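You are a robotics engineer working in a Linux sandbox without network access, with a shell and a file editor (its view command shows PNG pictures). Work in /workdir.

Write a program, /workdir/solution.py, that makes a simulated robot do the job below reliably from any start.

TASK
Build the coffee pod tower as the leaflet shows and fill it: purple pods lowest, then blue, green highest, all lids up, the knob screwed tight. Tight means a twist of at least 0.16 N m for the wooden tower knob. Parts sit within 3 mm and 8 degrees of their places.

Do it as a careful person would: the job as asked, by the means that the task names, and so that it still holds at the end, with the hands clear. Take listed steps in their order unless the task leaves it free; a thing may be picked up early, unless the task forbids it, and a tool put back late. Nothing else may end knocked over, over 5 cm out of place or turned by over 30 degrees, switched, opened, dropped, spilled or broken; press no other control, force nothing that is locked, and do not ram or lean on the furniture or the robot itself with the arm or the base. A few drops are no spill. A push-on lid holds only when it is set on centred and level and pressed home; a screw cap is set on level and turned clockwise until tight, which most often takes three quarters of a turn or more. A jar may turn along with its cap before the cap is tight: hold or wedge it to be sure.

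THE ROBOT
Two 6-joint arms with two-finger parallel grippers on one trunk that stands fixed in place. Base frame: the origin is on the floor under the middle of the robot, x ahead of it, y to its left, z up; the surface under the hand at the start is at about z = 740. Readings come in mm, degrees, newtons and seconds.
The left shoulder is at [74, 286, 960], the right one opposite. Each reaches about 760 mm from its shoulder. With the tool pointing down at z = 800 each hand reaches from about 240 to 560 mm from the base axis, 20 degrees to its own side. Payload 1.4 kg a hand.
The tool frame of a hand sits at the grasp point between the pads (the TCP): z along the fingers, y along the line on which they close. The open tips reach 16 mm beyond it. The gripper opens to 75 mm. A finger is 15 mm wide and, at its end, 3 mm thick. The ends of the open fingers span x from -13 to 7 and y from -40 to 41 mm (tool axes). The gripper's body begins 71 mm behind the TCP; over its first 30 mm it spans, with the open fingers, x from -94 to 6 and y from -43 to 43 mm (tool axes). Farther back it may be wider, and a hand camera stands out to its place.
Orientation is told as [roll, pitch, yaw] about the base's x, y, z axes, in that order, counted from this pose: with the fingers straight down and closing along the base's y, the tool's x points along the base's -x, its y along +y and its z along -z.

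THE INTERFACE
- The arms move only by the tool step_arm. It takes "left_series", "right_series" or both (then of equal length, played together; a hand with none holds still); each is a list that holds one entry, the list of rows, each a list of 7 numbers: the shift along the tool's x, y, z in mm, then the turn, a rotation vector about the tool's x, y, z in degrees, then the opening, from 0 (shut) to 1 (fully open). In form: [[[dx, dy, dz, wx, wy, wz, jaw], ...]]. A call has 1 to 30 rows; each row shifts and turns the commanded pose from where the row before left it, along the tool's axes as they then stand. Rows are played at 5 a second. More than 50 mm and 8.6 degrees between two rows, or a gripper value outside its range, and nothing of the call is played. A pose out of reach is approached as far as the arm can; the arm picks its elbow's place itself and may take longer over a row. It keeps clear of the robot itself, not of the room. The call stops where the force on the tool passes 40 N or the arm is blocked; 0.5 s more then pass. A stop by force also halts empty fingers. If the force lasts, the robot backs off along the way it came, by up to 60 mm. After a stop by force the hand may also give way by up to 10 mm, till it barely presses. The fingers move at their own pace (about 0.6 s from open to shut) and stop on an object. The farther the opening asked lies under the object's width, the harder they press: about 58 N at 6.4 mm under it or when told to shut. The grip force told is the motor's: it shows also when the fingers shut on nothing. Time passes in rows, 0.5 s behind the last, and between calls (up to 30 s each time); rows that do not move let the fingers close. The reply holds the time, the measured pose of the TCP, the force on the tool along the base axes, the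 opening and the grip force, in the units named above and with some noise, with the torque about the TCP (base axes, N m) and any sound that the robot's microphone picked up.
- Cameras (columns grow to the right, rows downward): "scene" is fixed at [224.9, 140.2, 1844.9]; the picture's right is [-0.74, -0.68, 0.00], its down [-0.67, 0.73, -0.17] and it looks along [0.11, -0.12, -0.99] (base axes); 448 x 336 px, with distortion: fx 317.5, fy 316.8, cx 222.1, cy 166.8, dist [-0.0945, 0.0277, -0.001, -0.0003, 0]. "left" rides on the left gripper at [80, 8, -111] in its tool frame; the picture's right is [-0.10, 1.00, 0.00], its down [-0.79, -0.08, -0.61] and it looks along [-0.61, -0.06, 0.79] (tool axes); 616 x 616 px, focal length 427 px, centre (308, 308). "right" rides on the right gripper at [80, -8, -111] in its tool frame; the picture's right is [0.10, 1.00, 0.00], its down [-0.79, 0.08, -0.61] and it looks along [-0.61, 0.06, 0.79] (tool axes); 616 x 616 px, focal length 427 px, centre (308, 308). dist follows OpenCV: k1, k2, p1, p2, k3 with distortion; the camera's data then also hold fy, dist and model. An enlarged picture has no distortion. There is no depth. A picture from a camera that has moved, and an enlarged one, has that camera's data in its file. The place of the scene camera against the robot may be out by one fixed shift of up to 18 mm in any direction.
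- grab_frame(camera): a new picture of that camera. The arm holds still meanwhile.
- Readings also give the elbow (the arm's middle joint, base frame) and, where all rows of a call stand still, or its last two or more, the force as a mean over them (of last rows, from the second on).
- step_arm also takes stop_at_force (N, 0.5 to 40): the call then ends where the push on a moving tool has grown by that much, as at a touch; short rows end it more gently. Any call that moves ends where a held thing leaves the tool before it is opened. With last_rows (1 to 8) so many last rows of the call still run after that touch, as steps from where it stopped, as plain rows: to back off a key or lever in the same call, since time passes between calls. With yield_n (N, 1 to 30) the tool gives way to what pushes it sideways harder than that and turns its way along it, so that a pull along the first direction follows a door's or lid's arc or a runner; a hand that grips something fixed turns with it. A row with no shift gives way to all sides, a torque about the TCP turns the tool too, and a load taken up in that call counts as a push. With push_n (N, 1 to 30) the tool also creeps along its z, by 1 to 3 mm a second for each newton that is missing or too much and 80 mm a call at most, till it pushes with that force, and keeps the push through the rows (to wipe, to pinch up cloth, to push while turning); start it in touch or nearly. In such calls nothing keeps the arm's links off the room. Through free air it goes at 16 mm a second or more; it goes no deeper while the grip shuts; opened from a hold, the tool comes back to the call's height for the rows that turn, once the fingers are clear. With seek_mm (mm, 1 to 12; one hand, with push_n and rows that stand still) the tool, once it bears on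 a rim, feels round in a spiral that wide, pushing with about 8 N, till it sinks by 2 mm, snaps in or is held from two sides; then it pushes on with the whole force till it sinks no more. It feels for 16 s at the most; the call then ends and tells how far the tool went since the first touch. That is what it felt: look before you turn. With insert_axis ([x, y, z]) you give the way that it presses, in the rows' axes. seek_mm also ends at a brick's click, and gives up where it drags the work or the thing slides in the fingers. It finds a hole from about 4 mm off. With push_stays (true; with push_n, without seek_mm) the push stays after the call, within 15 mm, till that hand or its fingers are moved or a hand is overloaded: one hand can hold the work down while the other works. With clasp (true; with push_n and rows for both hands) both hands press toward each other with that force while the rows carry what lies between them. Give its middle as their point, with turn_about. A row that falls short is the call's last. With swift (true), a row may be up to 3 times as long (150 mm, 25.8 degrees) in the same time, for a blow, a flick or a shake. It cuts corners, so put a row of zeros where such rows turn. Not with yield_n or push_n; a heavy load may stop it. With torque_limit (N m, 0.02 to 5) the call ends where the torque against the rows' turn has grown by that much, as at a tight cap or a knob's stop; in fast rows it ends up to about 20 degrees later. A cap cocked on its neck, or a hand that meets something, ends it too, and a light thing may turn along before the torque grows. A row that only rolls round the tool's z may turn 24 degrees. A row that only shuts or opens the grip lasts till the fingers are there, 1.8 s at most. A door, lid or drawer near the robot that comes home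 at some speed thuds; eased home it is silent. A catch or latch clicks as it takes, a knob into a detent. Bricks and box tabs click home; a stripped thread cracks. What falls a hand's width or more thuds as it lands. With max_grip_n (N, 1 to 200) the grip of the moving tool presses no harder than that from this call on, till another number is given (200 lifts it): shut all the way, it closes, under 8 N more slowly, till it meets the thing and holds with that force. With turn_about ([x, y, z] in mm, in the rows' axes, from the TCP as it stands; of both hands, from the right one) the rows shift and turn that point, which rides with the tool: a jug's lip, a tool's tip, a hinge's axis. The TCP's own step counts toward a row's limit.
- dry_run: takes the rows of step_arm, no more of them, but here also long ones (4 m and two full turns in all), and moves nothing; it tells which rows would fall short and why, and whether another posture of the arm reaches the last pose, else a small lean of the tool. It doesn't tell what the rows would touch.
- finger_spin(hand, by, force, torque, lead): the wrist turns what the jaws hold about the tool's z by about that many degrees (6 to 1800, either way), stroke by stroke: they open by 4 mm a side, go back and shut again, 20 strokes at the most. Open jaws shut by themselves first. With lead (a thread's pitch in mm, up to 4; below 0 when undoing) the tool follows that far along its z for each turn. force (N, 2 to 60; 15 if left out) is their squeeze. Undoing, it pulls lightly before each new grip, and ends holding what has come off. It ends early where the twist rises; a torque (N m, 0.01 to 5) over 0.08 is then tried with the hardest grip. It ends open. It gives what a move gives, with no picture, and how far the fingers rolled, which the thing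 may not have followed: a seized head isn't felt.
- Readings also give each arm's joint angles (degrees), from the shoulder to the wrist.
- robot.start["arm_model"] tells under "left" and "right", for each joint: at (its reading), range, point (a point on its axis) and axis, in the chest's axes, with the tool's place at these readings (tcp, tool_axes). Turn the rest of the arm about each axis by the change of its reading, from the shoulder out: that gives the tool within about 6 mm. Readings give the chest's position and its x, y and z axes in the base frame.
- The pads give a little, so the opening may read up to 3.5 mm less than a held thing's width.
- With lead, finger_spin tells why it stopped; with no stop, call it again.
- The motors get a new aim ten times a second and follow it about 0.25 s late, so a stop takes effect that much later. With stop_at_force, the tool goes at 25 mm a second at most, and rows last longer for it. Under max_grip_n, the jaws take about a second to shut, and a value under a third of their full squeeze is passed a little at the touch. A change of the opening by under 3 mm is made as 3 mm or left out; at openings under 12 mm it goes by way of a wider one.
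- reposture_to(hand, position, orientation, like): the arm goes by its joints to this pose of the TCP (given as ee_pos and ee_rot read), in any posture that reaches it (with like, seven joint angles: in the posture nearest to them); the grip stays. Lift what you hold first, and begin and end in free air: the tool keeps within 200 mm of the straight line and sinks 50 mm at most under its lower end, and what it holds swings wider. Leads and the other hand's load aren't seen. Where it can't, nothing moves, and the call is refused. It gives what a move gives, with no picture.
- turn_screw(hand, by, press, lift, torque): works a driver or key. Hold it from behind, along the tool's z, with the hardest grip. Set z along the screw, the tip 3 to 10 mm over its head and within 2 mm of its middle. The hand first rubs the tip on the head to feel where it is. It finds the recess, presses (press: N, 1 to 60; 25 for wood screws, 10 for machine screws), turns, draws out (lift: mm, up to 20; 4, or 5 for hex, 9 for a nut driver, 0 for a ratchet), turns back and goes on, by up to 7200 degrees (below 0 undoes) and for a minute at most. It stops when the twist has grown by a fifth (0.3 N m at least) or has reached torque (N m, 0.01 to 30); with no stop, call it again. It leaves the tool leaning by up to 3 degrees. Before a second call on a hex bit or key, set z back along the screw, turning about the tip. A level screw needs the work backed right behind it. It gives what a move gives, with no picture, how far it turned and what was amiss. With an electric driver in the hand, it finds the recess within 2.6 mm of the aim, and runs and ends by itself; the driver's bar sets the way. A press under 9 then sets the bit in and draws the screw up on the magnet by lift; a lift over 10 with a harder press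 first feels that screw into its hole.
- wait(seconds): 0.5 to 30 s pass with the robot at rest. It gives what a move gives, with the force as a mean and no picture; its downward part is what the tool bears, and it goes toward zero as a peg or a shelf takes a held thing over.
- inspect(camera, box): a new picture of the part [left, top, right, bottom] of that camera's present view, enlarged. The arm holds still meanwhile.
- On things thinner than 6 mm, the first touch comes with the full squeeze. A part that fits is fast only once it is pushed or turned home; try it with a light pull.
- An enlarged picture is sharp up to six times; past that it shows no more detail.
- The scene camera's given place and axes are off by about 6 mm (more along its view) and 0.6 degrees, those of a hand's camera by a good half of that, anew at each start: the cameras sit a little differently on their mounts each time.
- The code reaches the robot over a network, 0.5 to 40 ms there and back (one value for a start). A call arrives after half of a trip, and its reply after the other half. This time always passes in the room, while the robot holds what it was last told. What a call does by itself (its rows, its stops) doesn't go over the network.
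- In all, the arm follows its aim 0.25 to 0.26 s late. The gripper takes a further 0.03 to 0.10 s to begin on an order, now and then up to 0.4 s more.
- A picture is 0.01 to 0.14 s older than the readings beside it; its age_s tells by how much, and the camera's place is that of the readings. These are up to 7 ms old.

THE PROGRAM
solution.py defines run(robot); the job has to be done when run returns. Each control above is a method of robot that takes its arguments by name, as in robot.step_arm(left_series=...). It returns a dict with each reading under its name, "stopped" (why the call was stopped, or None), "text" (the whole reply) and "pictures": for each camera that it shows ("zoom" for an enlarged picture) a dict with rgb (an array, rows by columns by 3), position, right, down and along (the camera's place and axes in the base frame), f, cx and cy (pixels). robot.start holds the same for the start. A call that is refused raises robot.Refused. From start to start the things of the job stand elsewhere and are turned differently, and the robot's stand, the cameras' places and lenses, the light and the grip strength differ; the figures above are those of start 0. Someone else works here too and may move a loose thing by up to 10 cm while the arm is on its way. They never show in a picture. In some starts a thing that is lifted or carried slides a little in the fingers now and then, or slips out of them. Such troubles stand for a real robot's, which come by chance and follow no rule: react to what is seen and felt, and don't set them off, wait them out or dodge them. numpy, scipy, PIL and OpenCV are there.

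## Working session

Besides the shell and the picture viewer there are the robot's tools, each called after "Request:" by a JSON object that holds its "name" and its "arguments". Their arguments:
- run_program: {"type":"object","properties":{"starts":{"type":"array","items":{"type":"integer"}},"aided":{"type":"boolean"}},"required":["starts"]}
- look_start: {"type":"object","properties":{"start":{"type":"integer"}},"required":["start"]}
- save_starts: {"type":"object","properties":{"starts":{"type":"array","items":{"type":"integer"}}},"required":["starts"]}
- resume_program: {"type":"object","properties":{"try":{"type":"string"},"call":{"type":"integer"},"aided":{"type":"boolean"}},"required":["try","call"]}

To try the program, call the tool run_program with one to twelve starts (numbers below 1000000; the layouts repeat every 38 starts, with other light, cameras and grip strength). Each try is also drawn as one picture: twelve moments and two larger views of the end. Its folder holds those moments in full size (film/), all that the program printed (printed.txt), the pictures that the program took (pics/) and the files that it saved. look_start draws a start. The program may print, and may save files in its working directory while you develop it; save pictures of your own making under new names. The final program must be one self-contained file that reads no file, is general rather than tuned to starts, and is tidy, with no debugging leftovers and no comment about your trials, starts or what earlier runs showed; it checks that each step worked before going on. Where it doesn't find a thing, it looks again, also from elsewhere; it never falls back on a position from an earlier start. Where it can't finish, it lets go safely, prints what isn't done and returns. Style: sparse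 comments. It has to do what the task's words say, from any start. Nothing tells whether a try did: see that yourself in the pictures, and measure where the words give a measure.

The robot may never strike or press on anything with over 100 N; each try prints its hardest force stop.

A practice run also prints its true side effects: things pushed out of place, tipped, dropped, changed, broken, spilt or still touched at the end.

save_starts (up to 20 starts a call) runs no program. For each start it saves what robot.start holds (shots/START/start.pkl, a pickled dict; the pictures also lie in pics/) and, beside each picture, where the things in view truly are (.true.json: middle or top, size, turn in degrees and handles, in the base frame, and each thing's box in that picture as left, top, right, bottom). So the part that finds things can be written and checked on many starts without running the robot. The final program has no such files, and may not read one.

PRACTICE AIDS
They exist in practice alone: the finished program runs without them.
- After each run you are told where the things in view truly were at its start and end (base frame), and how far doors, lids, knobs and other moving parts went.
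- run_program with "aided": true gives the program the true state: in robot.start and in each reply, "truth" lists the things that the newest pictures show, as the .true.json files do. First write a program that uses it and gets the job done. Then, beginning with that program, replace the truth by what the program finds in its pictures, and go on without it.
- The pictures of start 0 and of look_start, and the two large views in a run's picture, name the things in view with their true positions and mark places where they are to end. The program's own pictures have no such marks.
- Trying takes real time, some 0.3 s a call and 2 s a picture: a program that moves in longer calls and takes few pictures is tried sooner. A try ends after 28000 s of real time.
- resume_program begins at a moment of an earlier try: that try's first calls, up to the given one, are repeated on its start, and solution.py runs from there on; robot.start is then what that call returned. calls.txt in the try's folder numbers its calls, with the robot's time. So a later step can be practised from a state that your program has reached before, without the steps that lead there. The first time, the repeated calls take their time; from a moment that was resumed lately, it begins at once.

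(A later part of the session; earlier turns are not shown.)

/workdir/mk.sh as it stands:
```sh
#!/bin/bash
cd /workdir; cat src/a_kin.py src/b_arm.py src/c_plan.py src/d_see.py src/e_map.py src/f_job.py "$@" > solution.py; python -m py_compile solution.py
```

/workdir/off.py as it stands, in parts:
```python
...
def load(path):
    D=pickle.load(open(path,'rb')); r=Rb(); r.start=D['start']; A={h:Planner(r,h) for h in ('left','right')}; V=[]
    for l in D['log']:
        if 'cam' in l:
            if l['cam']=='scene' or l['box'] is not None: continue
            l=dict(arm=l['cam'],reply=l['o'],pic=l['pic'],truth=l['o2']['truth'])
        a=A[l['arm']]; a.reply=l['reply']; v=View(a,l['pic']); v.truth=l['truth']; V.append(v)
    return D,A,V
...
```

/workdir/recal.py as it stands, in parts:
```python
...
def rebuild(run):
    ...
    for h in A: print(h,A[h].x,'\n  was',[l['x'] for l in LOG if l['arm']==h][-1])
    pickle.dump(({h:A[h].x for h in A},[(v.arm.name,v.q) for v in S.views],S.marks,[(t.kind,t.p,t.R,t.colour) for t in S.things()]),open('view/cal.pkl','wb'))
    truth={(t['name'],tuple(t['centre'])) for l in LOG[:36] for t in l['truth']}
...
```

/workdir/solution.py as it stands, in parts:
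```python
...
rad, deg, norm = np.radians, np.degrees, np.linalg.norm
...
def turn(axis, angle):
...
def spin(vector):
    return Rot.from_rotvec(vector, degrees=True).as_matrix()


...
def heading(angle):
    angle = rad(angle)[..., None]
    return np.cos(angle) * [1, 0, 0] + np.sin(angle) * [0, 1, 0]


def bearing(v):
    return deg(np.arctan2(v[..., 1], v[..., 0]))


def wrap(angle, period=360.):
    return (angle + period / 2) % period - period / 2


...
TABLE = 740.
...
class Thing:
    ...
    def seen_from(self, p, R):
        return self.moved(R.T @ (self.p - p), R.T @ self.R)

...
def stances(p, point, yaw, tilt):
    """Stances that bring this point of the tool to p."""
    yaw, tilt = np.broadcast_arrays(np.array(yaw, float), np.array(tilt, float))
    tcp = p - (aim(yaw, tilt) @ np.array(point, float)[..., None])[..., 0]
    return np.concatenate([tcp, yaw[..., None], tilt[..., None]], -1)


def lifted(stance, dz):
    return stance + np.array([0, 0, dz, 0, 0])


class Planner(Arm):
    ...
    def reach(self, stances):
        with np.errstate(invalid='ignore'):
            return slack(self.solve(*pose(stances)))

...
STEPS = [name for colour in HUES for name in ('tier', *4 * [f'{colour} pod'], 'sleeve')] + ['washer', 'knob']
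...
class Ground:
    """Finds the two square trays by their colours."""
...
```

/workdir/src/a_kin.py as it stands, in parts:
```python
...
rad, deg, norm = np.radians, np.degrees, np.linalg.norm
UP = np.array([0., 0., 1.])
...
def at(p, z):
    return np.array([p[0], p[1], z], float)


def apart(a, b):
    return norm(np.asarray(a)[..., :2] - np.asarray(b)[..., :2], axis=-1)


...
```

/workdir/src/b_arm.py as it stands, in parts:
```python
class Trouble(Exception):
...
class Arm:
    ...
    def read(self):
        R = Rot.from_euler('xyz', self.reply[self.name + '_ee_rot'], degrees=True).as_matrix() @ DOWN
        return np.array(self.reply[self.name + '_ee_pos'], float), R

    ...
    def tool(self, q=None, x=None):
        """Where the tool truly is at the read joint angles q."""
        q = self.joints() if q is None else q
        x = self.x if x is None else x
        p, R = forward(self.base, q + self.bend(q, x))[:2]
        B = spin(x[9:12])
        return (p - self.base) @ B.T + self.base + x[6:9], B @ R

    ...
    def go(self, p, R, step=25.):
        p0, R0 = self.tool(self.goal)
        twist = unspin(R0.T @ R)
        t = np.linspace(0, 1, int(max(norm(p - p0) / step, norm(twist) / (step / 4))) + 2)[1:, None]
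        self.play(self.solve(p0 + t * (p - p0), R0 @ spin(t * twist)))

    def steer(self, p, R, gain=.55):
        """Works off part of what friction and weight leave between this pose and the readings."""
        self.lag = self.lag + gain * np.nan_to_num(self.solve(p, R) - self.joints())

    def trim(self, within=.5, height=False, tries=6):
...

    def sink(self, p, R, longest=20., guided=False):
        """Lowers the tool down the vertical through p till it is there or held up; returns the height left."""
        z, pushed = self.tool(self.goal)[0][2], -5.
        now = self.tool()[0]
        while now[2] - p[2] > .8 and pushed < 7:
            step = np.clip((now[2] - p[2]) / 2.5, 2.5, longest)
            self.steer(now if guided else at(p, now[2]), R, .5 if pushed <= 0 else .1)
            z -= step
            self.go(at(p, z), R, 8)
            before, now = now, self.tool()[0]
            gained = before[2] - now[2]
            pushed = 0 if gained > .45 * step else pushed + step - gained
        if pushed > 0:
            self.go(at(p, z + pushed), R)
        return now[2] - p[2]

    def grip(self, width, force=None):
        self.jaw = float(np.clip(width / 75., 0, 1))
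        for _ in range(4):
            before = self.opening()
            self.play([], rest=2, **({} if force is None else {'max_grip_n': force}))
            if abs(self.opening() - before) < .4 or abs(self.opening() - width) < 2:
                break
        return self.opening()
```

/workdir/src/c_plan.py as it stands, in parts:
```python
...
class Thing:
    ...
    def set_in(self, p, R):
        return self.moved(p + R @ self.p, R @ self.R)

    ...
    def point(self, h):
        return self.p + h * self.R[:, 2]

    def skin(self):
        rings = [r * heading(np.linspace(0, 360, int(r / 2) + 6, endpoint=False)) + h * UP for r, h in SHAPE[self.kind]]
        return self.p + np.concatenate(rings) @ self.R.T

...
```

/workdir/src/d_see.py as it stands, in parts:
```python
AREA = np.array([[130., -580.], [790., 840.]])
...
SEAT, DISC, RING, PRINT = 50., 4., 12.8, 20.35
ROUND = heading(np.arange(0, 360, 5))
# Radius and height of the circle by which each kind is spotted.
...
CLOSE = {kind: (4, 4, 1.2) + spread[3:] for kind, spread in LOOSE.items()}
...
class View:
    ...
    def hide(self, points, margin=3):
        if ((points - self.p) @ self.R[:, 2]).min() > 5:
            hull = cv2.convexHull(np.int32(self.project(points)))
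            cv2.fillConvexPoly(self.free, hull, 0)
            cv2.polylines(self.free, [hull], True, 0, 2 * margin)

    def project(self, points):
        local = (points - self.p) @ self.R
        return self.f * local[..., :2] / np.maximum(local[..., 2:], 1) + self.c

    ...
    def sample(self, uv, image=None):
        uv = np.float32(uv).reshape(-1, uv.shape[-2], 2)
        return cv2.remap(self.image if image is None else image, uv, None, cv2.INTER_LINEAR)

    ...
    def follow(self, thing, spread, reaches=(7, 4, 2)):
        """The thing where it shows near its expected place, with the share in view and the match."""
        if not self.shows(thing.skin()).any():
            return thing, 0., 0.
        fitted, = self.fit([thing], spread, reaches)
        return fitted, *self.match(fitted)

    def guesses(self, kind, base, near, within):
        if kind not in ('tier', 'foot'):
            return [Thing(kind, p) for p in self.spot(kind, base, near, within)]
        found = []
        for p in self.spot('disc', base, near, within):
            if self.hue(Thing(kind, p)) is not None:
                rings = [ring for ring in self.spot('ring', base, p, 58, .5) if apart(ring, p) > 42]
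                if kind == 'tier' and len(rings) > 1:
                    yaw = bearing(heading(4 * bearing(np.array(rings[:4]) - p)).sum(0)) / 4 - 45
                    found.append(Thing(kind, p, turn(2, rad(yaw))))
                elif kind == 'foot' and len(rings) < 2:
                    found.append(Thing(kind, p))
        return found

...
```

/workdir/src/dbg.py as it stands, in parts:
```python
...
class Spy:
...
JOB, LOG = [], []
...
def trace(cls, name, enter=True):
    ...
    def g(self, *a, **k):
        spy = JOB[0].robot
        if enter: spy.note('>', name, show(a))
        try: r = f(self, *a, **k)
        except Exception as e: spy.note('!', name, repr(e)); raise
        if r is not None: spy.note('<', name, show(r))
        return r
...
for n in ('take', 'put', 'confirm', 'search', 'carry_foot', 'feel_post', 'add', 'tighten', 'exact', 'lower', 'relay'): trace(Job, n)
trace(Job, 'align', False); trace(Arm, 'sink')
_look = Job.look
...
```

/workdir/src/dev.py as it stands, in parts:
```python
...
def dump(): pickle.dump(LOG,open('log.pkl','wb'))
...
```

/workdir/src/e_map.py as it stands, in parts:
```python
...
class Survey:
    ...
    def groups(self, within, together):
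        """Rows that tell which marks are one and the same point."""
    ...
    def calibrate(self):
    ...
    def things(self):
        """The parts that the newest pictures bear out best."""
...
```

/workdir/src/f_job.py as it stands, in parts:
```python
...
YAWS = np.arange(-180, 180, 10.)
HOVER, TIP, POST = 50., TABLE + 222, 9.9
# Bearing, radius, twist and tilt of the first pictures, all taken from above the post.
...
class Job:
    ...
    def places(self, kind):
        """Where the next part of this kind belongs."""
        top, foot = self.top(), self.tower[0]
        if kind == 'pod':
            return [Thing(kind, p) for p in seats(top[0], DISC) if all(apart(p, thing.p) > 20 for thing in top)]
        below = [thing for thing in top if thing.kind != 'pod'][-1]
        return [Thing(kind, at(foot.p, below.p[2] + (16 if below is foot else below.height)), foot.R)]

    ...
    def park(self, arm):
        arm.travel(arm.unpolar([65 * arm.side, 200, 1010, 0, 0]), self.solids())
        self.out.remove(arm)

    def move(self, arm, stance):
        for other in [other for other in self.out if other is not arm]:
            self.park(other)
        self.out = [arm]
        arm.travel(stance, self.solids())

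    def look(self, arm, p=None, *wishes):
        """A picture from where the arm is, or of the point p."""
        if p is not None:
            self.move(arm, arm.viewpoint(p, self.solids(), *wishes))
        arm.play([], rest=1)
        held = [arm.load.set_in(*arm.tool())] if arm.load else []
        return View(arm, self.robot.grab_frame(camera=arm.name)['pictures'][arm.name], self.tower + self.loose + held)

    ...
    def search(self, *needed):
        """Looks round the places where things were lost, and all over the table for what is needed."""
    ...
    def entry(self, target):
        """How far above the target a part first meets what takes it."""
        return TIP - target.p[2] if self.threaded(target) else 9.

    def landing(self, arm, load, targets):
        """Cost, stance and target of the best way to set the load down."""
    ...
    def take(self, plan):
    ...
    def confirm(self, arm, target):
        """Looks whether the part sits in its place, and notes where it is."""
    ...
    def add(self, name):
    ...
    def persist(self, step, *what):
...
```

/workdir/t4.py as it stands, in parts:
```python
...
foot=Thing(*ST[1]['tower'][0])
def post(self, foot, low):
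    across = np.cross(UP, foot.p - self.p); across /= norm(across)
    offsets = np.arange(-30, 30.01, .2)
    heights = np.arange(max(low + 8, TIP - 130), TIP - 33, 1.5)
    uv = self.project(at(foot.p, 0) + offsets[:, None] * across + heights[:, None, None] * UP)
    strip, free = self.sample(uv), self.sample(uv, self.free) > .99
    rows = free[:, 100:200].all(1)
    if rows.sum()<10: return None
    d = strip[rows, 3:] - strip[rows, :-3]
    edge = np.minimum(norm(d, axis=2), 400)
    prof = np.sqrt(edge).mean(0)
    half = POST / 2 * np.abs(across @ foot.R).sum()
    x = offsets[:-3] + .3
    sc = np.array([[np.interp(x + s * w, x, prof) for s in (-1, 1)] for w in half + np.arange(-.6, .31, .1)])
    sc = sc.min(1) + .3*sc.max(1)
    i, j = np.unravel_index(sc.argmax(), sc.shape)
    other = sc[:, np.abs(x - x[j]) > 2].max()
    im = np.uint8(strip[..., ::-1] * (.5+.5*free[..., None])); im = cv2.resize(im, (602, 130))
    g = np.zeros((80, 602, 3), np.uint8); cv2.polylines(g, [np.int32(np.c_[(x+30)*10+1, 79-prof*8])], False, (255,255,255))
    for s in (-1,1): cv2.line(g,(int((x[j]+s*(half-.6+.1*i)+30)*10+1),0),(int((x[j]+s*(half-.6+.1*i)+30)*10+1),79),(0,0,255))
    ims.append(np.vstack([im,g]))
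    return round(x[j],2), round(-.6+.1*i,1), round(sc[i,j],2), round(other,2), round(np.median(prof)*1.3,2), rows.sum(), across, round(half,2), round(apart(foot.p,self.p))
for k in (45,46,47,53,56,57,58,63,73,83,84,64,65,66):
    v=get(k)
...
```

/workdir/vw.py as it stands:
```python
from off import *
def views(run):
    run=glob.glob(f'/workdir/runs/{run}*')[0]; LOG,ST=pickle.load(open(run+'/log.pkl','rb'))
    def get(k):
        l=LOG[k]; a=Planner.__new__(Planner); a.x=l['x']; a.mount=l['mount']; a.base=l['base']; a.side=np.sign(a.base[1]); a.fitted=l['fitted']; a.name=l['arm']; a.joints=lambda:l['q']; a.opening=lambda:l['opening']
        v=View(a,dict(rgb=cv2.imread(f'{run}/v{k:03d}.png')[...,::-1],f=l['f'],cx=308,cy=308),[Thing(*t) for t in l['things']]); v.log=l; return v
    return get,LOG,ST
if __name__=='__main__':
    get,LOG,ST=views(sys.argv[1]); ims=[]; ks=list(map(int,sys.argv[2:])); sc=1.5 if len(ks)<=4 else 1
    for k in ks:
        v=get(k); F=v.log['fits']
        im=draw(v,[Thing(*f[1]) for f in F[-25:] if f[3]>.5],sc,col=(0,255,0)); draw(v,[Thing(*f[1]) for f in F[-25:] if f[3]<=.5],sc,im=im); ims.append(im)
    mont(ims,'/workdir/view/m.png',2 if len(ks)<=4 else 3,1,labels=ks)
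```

```bash
cd /workdir && cat > t7.py <<'EOF'
from vw import *
X=pickle.load(open('view/cal.pkl','rb'))[0]
get,LOG,ST=views('021')
for l in LOG: l['x']=X[l['arm']]
foot=Thing(*ST[1]['tower'][0])
src=open('t4.py').read(); exec(src[src.index('def post'):src.index('for k in (45')]); ims=[]
for k in (41,42,45,46,47):
    v=get(k); t=[t for t in v.things if t.kind=='foot'][0]; f,a,b=v.follow(t,CLOSE['foot']); g=v.follow(t,(9,9,9,1,1,.01))[0]; print(k,f.p,g.p,deg(g.R[:2,2]),round(b,2),[t['centre'] for t in v.log['truth'] if 'foot' in t['name']], k>44 and [post(v,foot,756)[i] for i in (0,6)])
for k in (48,51,52,61,62,71,72):
    v=get(k); F=[f for f in v.log['fits'] if f[0][0]=='tier']; t=Thing(*max(F,key=lambda f:f[2]*f[3])[1]); f,a,b=v.follow(t,CLOSE['tier']); g=v.follow(t,(9,9,9,1,1,2))[0]
    c=min((t['centre'] for t in v.log['truth']),key=lambda c:apart(c,t.p)); print(k,c-f.point(11),c-g.point(11),deg(g.R[:2,2]),round(b,2),v.R[:,2])
for k in (53,63,73,83,84):
    v=get(k); t=v.things[-1]; f,a,b=v.follow(t,(3,3,3,2,2,2),(9,7,4,3,2)); v.hide(f.skin())
    c=min((t['centre'] for t in v.log['truth']),key=lambda c:norm(c-t.p)); print(k,f.p,c-f.point(11),deg(f.R[:2,2]),round(b,2),[post(v,foot,756)[i] for i in (0,6)],[t['centre'] for t in v.log['truth'] if 'foot' in t['name']])
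EOF
OMP_NUM_THREADS=1 python t7.py | sed 's/np.float64//g'
```

```text
41 [518.86  91.13 739.69] [518.39  91.4  740.43] [ 0.53 -0.14] 0.89 [[527.0, 85.0, 851.0]] False
42 [518.71  91.86 740.04] [518.45  92.   740.51] [0.49 0.01] 0.88 [[527.0, 85.0, 851.0]] False
45 [354.83  94.74 741.31] [354.66  94.87 741.67] [ 0.51 -0.03] 0.95 [[363.0, 91.0, 851.0]] [(-0.9), array([ 0.57,  0.82, -0.  ])]
46 [354.82  96.23 741.91] [354.66  96.35 742.19] [0.35 0.07] 0.93 [[363.0, 91.0, 851.0]] [(-0.3), array([ 0.61,  0.8 , -0.  ])]
47 [354.89  96.25 741.69] [354.78  96.32 741.89] [ 0.3  -0.01] 0.96 [[363.0, 91.0, 851.0]] [(-0.1), array([ 0.61,  0.79, -0.  ])]
48 [10.09 -6.36 -0.6 ] [10.09 -6.34 -0.61] [0.08 0.08] 0.84 [ 0.74 -0.09 -0.67]
51 [ 9.95 -7.73  0.64] [ 9.95 -7.71  0.64] [-0.03 -0.08] 0.89 [ 0.74 -0.09 -0.67]
52 [11.64 -8.52  0.48] [11.69 -8.58  0.45] [0.28 0.08] 0.74 [ 0.8  -0.56 -0.22]
61 [10.62 -7.21 -0.28] [10.63 -7.19 -0.29] [-0.02 -0.09] 0.91 [ 0.74  0.04 -0.67]
62 [12.73 -7.98 -0.01] [12.81 -8.06 -0.06] [0.34 0.05] 0.75 [ 0.8  -0.56 -0.22]
71 [ 7.66 -6.12  0.11] [ 7.67 -6.11  0.09] [-0.02 -0.08] 0.9 [ 0.66 -0.34 -0.67]
72 [10.15 -7.64  0.29] [10.21 -7.7   0.25] [ 0.3  -0.04] 0.75 [ 0.88 -0.43 -0.22]
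53 [354.42  95.97 983.03] [ 7.46 -6.93 -2.03] [ 0.59 -0.24] 0.51 [(0.5), array([ 0.95,  0.3 , -0.  ])] [[363.0, 91.0, 851.0]]
63 [356.71  95.5  983.62] [ 8.22 -6.53 -2.62] [0.38 0.16] 0.51 [(-1.9), array([ 0.95,  0.3 , -0.  ])] [[366.0, 73.0, 851.0]]
73 [355.72  95.19 982.92] [ 8.21 -6.2  -1.92] [0.37 0.05] 0.56 [(-1.9), array([ 0.95,  0.3 , -0.  ])] [[366.0, 73.0, 851.0]]
83 [353.35  97.45 981.57] [10.63 -4.32 -3.57] [ 0.15 -0.69] 0.5 [(-17.9), array([ 0.07,  1.  , -0.  ])] [[367.0, 73.0, 851.0]]
84 [354.92  96.24 982.51] [10.03 -6.1  -3.51] [ 0.23 -0.74] 0.49 [(-16.3), array([ 0.11,  0.99, -0.  ])] [[367.0, 73.0, 851.0]]
```

```bash
cd /workdir && cat > t8.py <<'EOF'
from recal import *
get,LOG,ST,A,S=rebuild('021')
def report(S,ks):
    things=S.things(); 
    P=S.places([a.x for a in S.arms]); rows=S.groups(9,True)
    for k in ks:
        v=S.views[k]; p,R=v.arm.tool(v.q); tilt=deg(np.arccos(-R[2,2])); out=[]
        for t in v.found:
            t=t.set_in(v.p,v.R); o=[u for u in things if str(u)==str(t) and apart(u.p,t.p)<12]
            if o and apart(t.p,v.p)<350:
                d=at(t.p-v.p,0); d/=norm(d); e=t.p-o[0].p; out.append(f'{t.kind}{apart(t.p,v.p):.0f}:{e@d:.1f},{e@np.cross(UP,d):.1f},{e[2]:.1f}')
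        print(k,v.arm.name[0],f'{tilt:.0f}',len(v.found),' '.join(out))
report(S,range(20,36))
pickle.dump(([(v.arm.name,v.q,[(t.kind,t.p,t.R,t.colour) for t in v.found]) for v in S.views],S.marks),open('view/marks.pkl','wb'))
for k in (41,42,48,51,52,61,62,71,72): S.add(get(k))
S.calibrate(); print(A['left'].x); 
for k in (48,51,52,61,62,71,72):
    v=get(k); F=[f for f in v.log['fits'] if f[0][0]=='tier']; t=Thing(*max(F,key=lambda f:f[2]*f[3])[1]); f,a,b=v.follow(t,CLOSE['tier']); g=v.follow(t,(9,9,9,1,1,2))[0]
    c=min((t['centre'] for t in v.log['truth']),key=lambda c:apart(c,t.p)); print(k,c-f.point(11),c-g.point(11),deg(g.R[:2,2]),round(b,2),v.R[:,2])
EOF
OMP_NUM_THREADS=1 python t8.py | sed 's/np.float64//g'
```

```text
20 r 1 5 pod64:0.3,0.3,-0.3 pod115:-0.4,0.0,-0.6 pod144:2.2,-0.0,-0.6 pod188:0.8,-0.2,-0.7 pod97:-1.0,1.1,0.4
21 r 1 5 pod64:0.6,-0.6,-0.6 pod129:-0.0,-2.8,0.6 sleeve139:0.5,1.2,-0.8 sleeve139:0.4,-0.1,-0.7
22 r 29 6 pod150:0.1,0.0,-0.1 pod149:0.1,-0.3,1.0 pod189:1.1,-0.8,0.3 pod304:3.3,0.3,-2.2 pod308:0.2,1.2,1.2 pod228:-1.7,0.0,0.7
23 r 40 5 pod125:1.4,-0.4,-0.5 pod169:-1.8,-0.0,-0.3 pod298:-0.4,1.9,0.7 pod273:-1.8,-0.6,1.2
24 r 31 7 pod153:-0.5,-0.1,-0.2 pod81:0.3,-0.5,-0.1 pod191:-1.7,1.7,0.7 pod230:-1.1,-0.1,0.4 pod256:-0.9,1.6,1.6
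25 r 9 3 pod33:-0.3,-0.0,-0.4 pod146:-0.8,-2.0,-0.6 sleeve94:0.5,-0.0,-1.0
26 r 0 3 pod70:1.3,-0.1,-0.6 pod149:0.6,-0.2,0.0 pod108:-0.5,1.7,0.2
27 r 1 4 pod70:1.5,-0.0,-1.0 pod177:1.7,-0.3,-1.2 pod157:-0.2,-0.1,0.2 sleeve100:0.5,2.8,-2.9
28 l 0 2 pod66:-1.1,0.6,0.2 pod185:4.1,1.3,-0.7
29 l 0 1 tier65:-0.4,0.2,0.3
30 l 30 6 pod146:-3.2,0.6,0.7 pod285:2.2,-0.6,0.8
31 l 40 3 tier166:-2.3,0.5,0.3 tier337:-1.0,0.1,0.9
32 l 30 4 pod147:-2.3,0.0,0.5 pod253:-1.8,-2.7,1.6 foot318:-2.6,-0.6,1.7
33 l 20 1 tier3:0.3,-0.6,-1.3
34 l 0 3 pod65:0.0,0.0,-0.1 pod177:0.2,-1.0,-0.5 foot234:0.0,0.0,-0.3
35 l 1 2 tier64:-0.0,-0.0,0.1 knob237:-0.8,-0.1,-0.4
[-0.74  0.48  0.27  3.01  3.1  -2.85  3.09 -0.26 -5.3  -0.12 -1.7  -0.   -2.62  3.13  2.34 -0.1   0.07 -0.1   0.17 -0.12  1.01  2.13]
48 [ 8.17 -5.35 -0.16] [ 8.18 -5.34 -0.14] [-0.16  0.12] 0.84 [ 0.74 -0.1  -0.67]
51 [ 8.19 -6.49  0.08] [ 8.2  -6.48  0.1 ] [-0.26 -0.03] 0.87 [ 0.74 -0.1  -0.66]
52 [ 9.16 -6.66 -0.47] [ 9.16 -6.65 -0.47] [0.06 0.04] 0.72 [ 0.8  -0.56 -0.22]
61 [ 8.62 -6.27  0.03] [ 8.65 -6.26  0.05] [-0.27 -0.04] 0.9 [ 0.75  0.04 -0.66]
62 [ 9.82 -6.49 -0.22] [ 9.85 -6.51 -0.24] [0.09 0.  ] 0.72 [ 0.8  -0.56 -0.21]
71 [ 6.23 -4.76 -0.47] [ 6.23 -4.74 -0.46] [-0.25 -0.05] 0.9 [ 0.66 -0.34 -0.67]
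72 [ 7.99 -6.   -0.52] [ 8.   -6.01 -0.53] [ 0.15 -0.06] 0.75 [ 0.88 -0.43 -0.22]
```

```bash
cd /workdir && python - <<'EOF'
s=open('src/b_arm.py').read()
old=s[s.index("    def sink("):s.index("    def grip(")]
new='''    def sink(self, p, R, longest=20., push=7.):
        """Lowers the tool down the vertical through p till it is there or held up; returns the height left."""
        z, pushed = self.tool(self.goal)[0][2], -5.
        now = self.tool()[0]
        while now[2] - p[2] > .8 and pushed < push:
            step = np.clip((now[2] - p[2]) / 2.5, 2.5, longest)
            self.steer(at(p, now[2]), R, .5 if pushed <= 0 else .1)
            z -= step
            self.go(at(p, z), R, 8)
            before, now = now, self.tool()[0]
            gained = before[2] - now[2]
            pushed = 0 if gained > .45 * step else pushed + step - gained
        if pushed > 0:
            self.go(at(p, z + pushed), R)
        return now[2] - p[2]

    def slide(self, z, longest):
        """Lowers a threaded load, giving way to what pushes it sideways; returns the height left."""
        (p, R), now, pushed = self.tool(self.goal), self.tool()[0], 0.
        while now[2] - z > .8 and pushed < 8:
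            force = self.force()
            side = norm(force[:2])
            strained = side > 3.5 or force[2] > 4
            if strained:
                step = 1.5
                p = p + at(force, 0) / max(2.8, side / 1.5)
            else:
                step = np.clip((now[2] - z) / 2.5, 2.5, longest)
                self.steer(at(p, now[2]), R, .3)
            p = p - step * UP
            self.go(p, R, 8)
            before, now = now, self.tool()[0]
            gained = before[2] - now[2]
            pushed = 0 if gained > .45 * step and self.force()[2] < 4 else max(pushed + step - gained, 0)
        if pushed > 0:
            self.go(p + pushed * UP, R)
        return now[2] - z

'''
open('src/b_arm.py','w').write(s.replace(old,new))
s=open('src/d_see.py').read()
s=s.replace("    def guesses(",'''    def post(self, foot, low):
        """The level direction across the line of sight, and how far along it the post shows beside its place."""
        across = np.cross(UP, foot.p - self.p) / apart(foot.p, self.p)
        offsets, heights = np.arange(-26, 26.1, .2), np.arange(max(low + 6, TIP - 110), TIP - 33)
        uv = self.project(at(foot.p, 0) + offsets[:, None] * across + heights[:, None, None] * UP)
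        strip, free = self.sample(uv), self.sample(uv, self.free) > .99
        free = free[:, 3:] & free[:, :-3]
        edges = (np.sqrt(norm(strip[:, 3:] - strip[:, :-3], axis=2)) * free).sum(0) / np.maximum(free.sum(0), 12)
        offsets, sides = offsets[:-3] + .3, np.abs(across @ foot.R)
        halves = 4.35 * sides.sum() + .6 * sides.max() + np.arange(-.3, .31, .1)
        pairs = np.array([[np.interp(offsets + s * half, offsets, edges, 0, 0) for s in (-1, 1)] for half in halves])
        scores = (pairs.min(1) + .3 * pairs.max(1)).max(0) / 1.3
        if scores.max() < 1.5 * np.median(edges[free.any(0)]):
            raise Trouble('the post does not show')
        return across, offsets[scores.argmax()]

    def guesses(''')
s=s.replace("ROUND = heading","TIP, POST = TABLE + 222, 9.9\nROUND = heading")
open('src/d_see.py','w').write(s)
s=open('src/f_job.py').read()
s=s.replace("HOVER, TIP, POST = 50., TABLE + 222, 9.9","HOVER = 50.")
open('src/f_job.py','w').write(s)
s=open('src/dbg.py').read()
s=s.replace("trace(Job, 'align', False); trace(Arm, 'sink')","trace(Job, 'align', False); trace(Arm, 'sink'); trace(Arm, 'slide'); trace(View, 'post', False)")
s+='''
def restore(self, robot, state):
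    JOB[:] = [self]; self.robot = robot; self.arms = []
    for d in state['arms']:
        a = Planner.__new__(Planner); a.__dict__.update(d); a.robot, a.reply, a.load = robot, robot.start, None; self.arms.append(a)
    self.left, self.right = self.arms
    self.loose, self.tower, self.lost = [Thing(*t) for t in state['loose']], [Thing(*t) for t in state['tower']], []
    self.site, Planner.rear, self.tries, self.rng = state['site'], state['rear'], 0, np.random.default_rng(0)
    self.ground = Ground.__new__(Ground); self.ground.__dict__.update(state['ground']); self.out = [a for a in self.arms if a.name in state['out']]
    g = self.ground; n = np.int32((AREA[1] - AREA[0]) / 4)[::-1]
    g.points = at(AREA[0], TABLE + 2) + 4 * np.stack([*np.indices(n)[::-1], np.zeros(n)], -1)
    robot.n = state['n']
def resume(self):
    if not self.tower: self.persist(self.set_foot)
    for name in STEPS[len(self.tower) - 1:]: self.persist(self.add, name)
    self.persist(self.tighten)
    for arm in list(self.out): self.park(arm)
'''
open('src/dbg.py','w').write(s)
EOF
cat > res.py <<'EOF'
"""python res.py RUN STATE [extra files]: builds solution.py that resumes from this state."""
import pickle,sys,glob,base64,subprocess,zlib,os
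run=glob.glob(f'/workdir/runs/{sys.argv[1]}*')[0]
st=pickle.load(open(run+'/states.pkl','rb'))[int(sys.argv[2])] if os.path.exists(run+'/states.pkl') else pickle.load(open(run+'/log.pkl','rb'))[1][int(sys.argv[2])]
st['ground']={k:v for k,v in st['ground'].items() if k!='points'}
if os.environ.get('NEWCAL'):
    X=pickle.load(open('view/cal.pkl','rb'))[0]
    for a in st['arms']: a['x']=X[a['name']]
open('src/state.py','w').write(f"import base64, zlib\nSTATE = pickle.loads(zlib.decompress(base64.b64decode({base64.b64encode(zlib.compress(pickle.dumps(st)))!r})))\nJob.__init__ = lambda self, robot: restore(self, robot, STATE)\nJob.work = resume\n")
subprocess.run(['./mk.sh','src/dbg.py','src/state.py',*sys.argv[3:]]); print(os.path.basename(run),'call',st['n'],st['step'])
EOF
cat > src/e9.py <<'EOF'
def work(self):
    note = self.robot.note
    def get():
        self.search('tier'); targets = self.places('tier')
        plan = min((self.plan(t, targets) for t in self.loose if t.kind == 'tier'), key=lambda p: p.cost); self.take(plan); return True
    self.persist(get)
    arm = next(a for a in self.arms if a.load); foot = self.tower[0]
    cost, stance, target = self.landing(arm, arm.load, self.places('tier')); entry = self.entry(target)
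    hover = lifted(stance, entry + 22); side = heading(stance[3] + 90); out = heading(stance[3])
    def measure(s, tag):
        self.move(arm, s); arm.trim(1.5, True, 3); v = self.look(arm); p, R = arm.tool()
        held, _, share = v.follow(v.things[-1], (3, 3, 3, 2, 2, 2), (9, 7, 4, 3, 2)); v.hide(held.skin()); n, e = v.post(foot, 756)
        tr = [(t['name'][-4:], t['centre'], t['yaw'], t['tilt']) for t in v.log['truth'] if 'foot' in t['name'] or t['centre'][2] > 900]
        print(tag, 'n', n.round(3).tolist(), 'e %.2f' % e, 'held', held.p.round(2).tolist(), 'in hand', held.seen_from(p, R).p.round(2).tolist(), deg(held.R[:2, 2]), '%.1f' % (bearing(held.R[:, 0]) % 90), round(share, 2), tr)
        arm.load = held.seen_from(p, R); return n, e
    M = []
    for d in (0, 80, 0, -80, 0):
        try: M.append(measure(hover + [*(d * side), 0, 0], f'shift {d}'))
        except Trouble as t: print(d, t)
    for tw in (50, 0, -40, 0):
        s = lifted(stances(target.p, arm.load.p, stance[3] + tw, -40), entry + 22)
        if arm.reach(s) > 3:
            try: measure(s, f'twist {tw}')
            except Trouble as t: print(tw, t)
    shift = at(np.linalg.lstsq(np.array([n[:2] for n, e in M]), np.array([e for n, e in M]), rcond=None)[0], 0); print('shift', shift, 'out', shift @ out)
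    trials = [(0, 0, 0), (-2.5, 0, 0), (0, 2.5, 0), (0, 0, 5), (2.5, 0, 0), (-2, -2, -4), (0, 0, 0)]
    for i, (a, b, yaw) in enumerate(trials):
        n, e = measure(hover + [*shift, 0, 0], 'before')
        p, R = arm.tool(); R = spin(deg(np.cross(R @ arm.load.R[:, 2], UP))) @ R
        R = turn(2, rad(yaw + wrap(bearing(target.R[:, 0]) - bearing(R @ arm.load.R[:, 0]), 90))) @ R
        p = target.p + shift + n * (e - n @ shift) + a * out + b * side - R @ arm.load.p
        note('TRIAL', a, b, yaw)
        arm.go(p + (entry + 22) * UP, R); arm.sink(p + (entry + 4) * UP, R); arm.trim()
        left = arm.sink(p + (entry - 9) * UP, R, push=4)
        if left < 5:
            left = arm.slide(p[2] + entry - 45, 4)
            if left < 3: left = arm.slide(p[2] + (entry - 100 if i < len(trials) - 1 else -.5), 15) + 1000
        print('trial', a, b, yaw, 'left', round(left, 1), 'goal moved', (arm.tool(arm.goal)[0] - p) @ out, (arm.tool(arm.goal)[0] - p) @ side, 'at', (arm.tool()[0] - p) @ out, (arm.tool()[0] - p) @ side)
        if i < len(trials) - 1:
            g, R = arm.tool(arm.goal)
            while arm.tool()[0][2] < p[2] + entry + 8:
                g = g + 12 * UP + at(arm.force(), 0) / 6; arm.steer(at(g, arm.tool()[0][2]), R, .3); arm.go(g, R, 8)
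    load, arm.load = arm.load, None; arm.grip(56); g, R = arm.tool(arm.goal); arm.go(at(g, p[2] + entry + 22), R)
    self.confirm(arm, target)
Job.work = work
EOF
NEWCAL=1 python res.py 021 1 src/e9.py
```

```text
021_start1 call 240 ('g', ('tier',))
```

Request:
{"name": "resume_program", "arguments": {"try": "021_start1", "call": 240, "aided": true}}

```text
start 1: the program ran to its end; ended at 605 s after 289 calls; force stops 0; side effects: tower tier b is still touched; picture: runs/022_start1/film.png
truly, at the start (base frame, mm): pod tower foot middle [527.0, 85.0, 851.0], turned -94.0 degrees; black tier middle [549.0, 445.0, 755.0], turned -92.0 degrees; purple pod middle [357.0, -59.0, 766.0], turned -90.0 degrees; purple pod middle [436.0, -138.0, 766.0], turned -20.0 degrees; purple pod middle [436.0, -296.0, 766.0], turned 50.0 degrees; purple pod middle [530.0, -230.0, 766.0], turned 82.0 degrees; chrome sleeve middle [593.0, -87.0, 764.0], turned -90.0 degrees; black tier middle [542.0, 273.0, 755.0], turned -92.0 degrees; blue pod middle [357.0, -217.0, 766.0], turned -65.0 degrees; blue pod middle [436.0, -59.0, 766.0], turned 5.0 degrees; blue pod middle [515.0, -138.0, 766.0], turned 75.0 degrees; blue pod middle [583.0, -362.0, 762.0], turned -170.0 degrees; chrome sleeve middle [474.0, -363.0, 760.0], turned -49.0 degrees; black tier middle [370.0, 280.0, 755.0], turned -92.0 degrees; green pod middle [357.0, -138.0, 766.0], turned -40.0 degrees; green pod middle [357.0, -296.0, 766.0], turned 30.0 degrees
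truly, at the end (base frame, mm): pod tower foot middle [365.0, 93.0, 851.0], turned -122.0 degrees; black tier middle [549.0, 445.0, 755.0], turned -92.0 degrees; purple pod middle [357.0, -59.0, 766.0], turned -90.0 degrees; purple pod middle [530.0, -230.0, 766.0], turned 82.0 degrees; chrome sleeve middle [593.0, -87.0, 764.0], turned -90.0 degrees; black tier middle [364.0, 96.0, 957.0], turned -122.0 degrees; blue pod middle [357.0, -217.0, 766.0], turned -65.0 degrees; blue pod middle [436.0, -59.0, 766.0], turned 5.0 degrees; blue pod middle [583.0, -362.0, 762.0], turned -170.0 degrees; black tier middle [370.0, 280.0, 755.0], turned -92.0 degrees; green pod middle [357.0, -138.0, 766.0], turned -40.0 degrees; green pod middle [603.0, -183.0, 766.0], turned 163.0 degrees; green pod middle [522.0, -45.0, 766.0], turned 106.0 degrees; chrome sleeve middle [352.0, -373.0, 760.0], turned 86.0 degrees; wooden tower knob middle [323.0, 445.0, 759.0], turned 47.0 degrees; tier tray middle [459.0, 362.0, 746.0], turned -92.0 degrees
53.9 0.52 [('foot', [363.0, 91.0, 851.0], -125.0, 0), ('tier', [363.0, 89.0, 994.0], -126.0, 0)]
shift [-1.3  3.   0. ] out -3.2810620715796097
before n [0.951, 0.31, -0.0] e 0.10 held [353.12, 98.62, 981.17] in hand [-26.51, -13.13, 47.82] [ 0.9 -0.3] 53.7 0.47 [('foot', [363.0, 91.0, 851.0], -125.0, 0), ('tier', [361.0, 92.0, 990.0], -126.0, 1)]
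trial 0 0 0 left 1000.5 goal moved -0.03321775345928671 -0.009243415006033196 at 0.5174888662102237 0.4499549187489005
before n [0.95, 0.311, -0.0] e -0.10 held [352.7, 98.65, 981.4] in hand [-25.91, -13.53, 47.61] [ 1.  -0.8] 51.7 0.43 [('foot', [363.0, 91.0, 851.0], -125.0, 0), ('tier', [361.0, 92.0, 990.0], -126.0, 1)]
trial -2.5 0 0 left 1000.0 goal moved 0.34913566535251717 1.2294444840663503 at 1.732533474702852 1.2589138852240223
before n [0.952, 0.308, -0.0] e 3.90 held [353.07, 99.16, 980.73] in hand [-25.57, -13.51, 48.02] [ 1.  -1.4] 51.6 0.45 [('foot', [365.0, 93.0, 851.0], -122.0, 0), ('tier', [361.0, 92.0, 989.0], -126.0, 2)]
trial 0 2.5 0 left 7.9 goal moved -0.011839917416684033 -0.004422434410489662 at 0.3787661418025792 0.9027997161706102
before n [0.951, 0.309, -0.0] e 2.50 held [352.92, 98.89, 981.81] in hand [-25.83, -13.53, 47.37] [ 1.  -0.7] 51.7 0.43 [('foot', [365.0, 93.0, 851.0], -122.0, 0), ('tier', [362.0, 93.0, 990.0], -126.0, 1)]
trial 0 0 5 left 21.8 goal moved -4.05285623138995 -0.7472930476048393 at -1.136440641538557 -0.4452110746897495
before n [0.952, 0.307, -0.0] e 3.30 held [353.79, 98.27, 982.45] in hand [-25.94, -13.25, 47.69] [ 0.8 -0.4] 52.5 0.38 [('foot', [365.0, 93.0, 851.0], -122.0, 0), ('tier', [362.0, 91.0, 991.0], -126.0, 1)]
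trial 2.5 0 0 left 17.5 goal moved -2.5109126484440476 -0.18630851152407424 at -1.4355647032348757 -0.8875769704058274
before n [0.952, 0.306, -0.0] e 3.70 held [353.76, 103.02, 986.3] in hand [-25.02, -11.17, 42.56] [0.4 0. ] 54.6 0.13 [('foot', [365.0, 93.0, 851.0], -122.0, 0), ('tier', [360.0, 92.0, 999.0], -127.0, 8)]
trial -2 -2 -4 left 6.1 goal moved -0.011956230158317397 -0.0021096257505092753 at 0.5614392432179032 0.1908651889297099
before n [0.951, 0.31, -0.0] e 2.70 held [353.08, 109.55, 986.24] in hand [-22.72, -8.45, 37.71] [-0.8 -1.1] 54.9 0.2 [('foot', [365.0, 93.0, 851.0], -122.0, 0), ('tier', [360.0, 94.0, 997.0], -127.0, 8)]
trial 0 0 0 left 9.1 goal moved -0.012074037429209693 -0.002973983676718025 at 0.8284824063151626 -0.3115012201225314
Not finished (the tier is not in its place)
calls 529 views 21 time 604.7 cpu 8 tower 1
```

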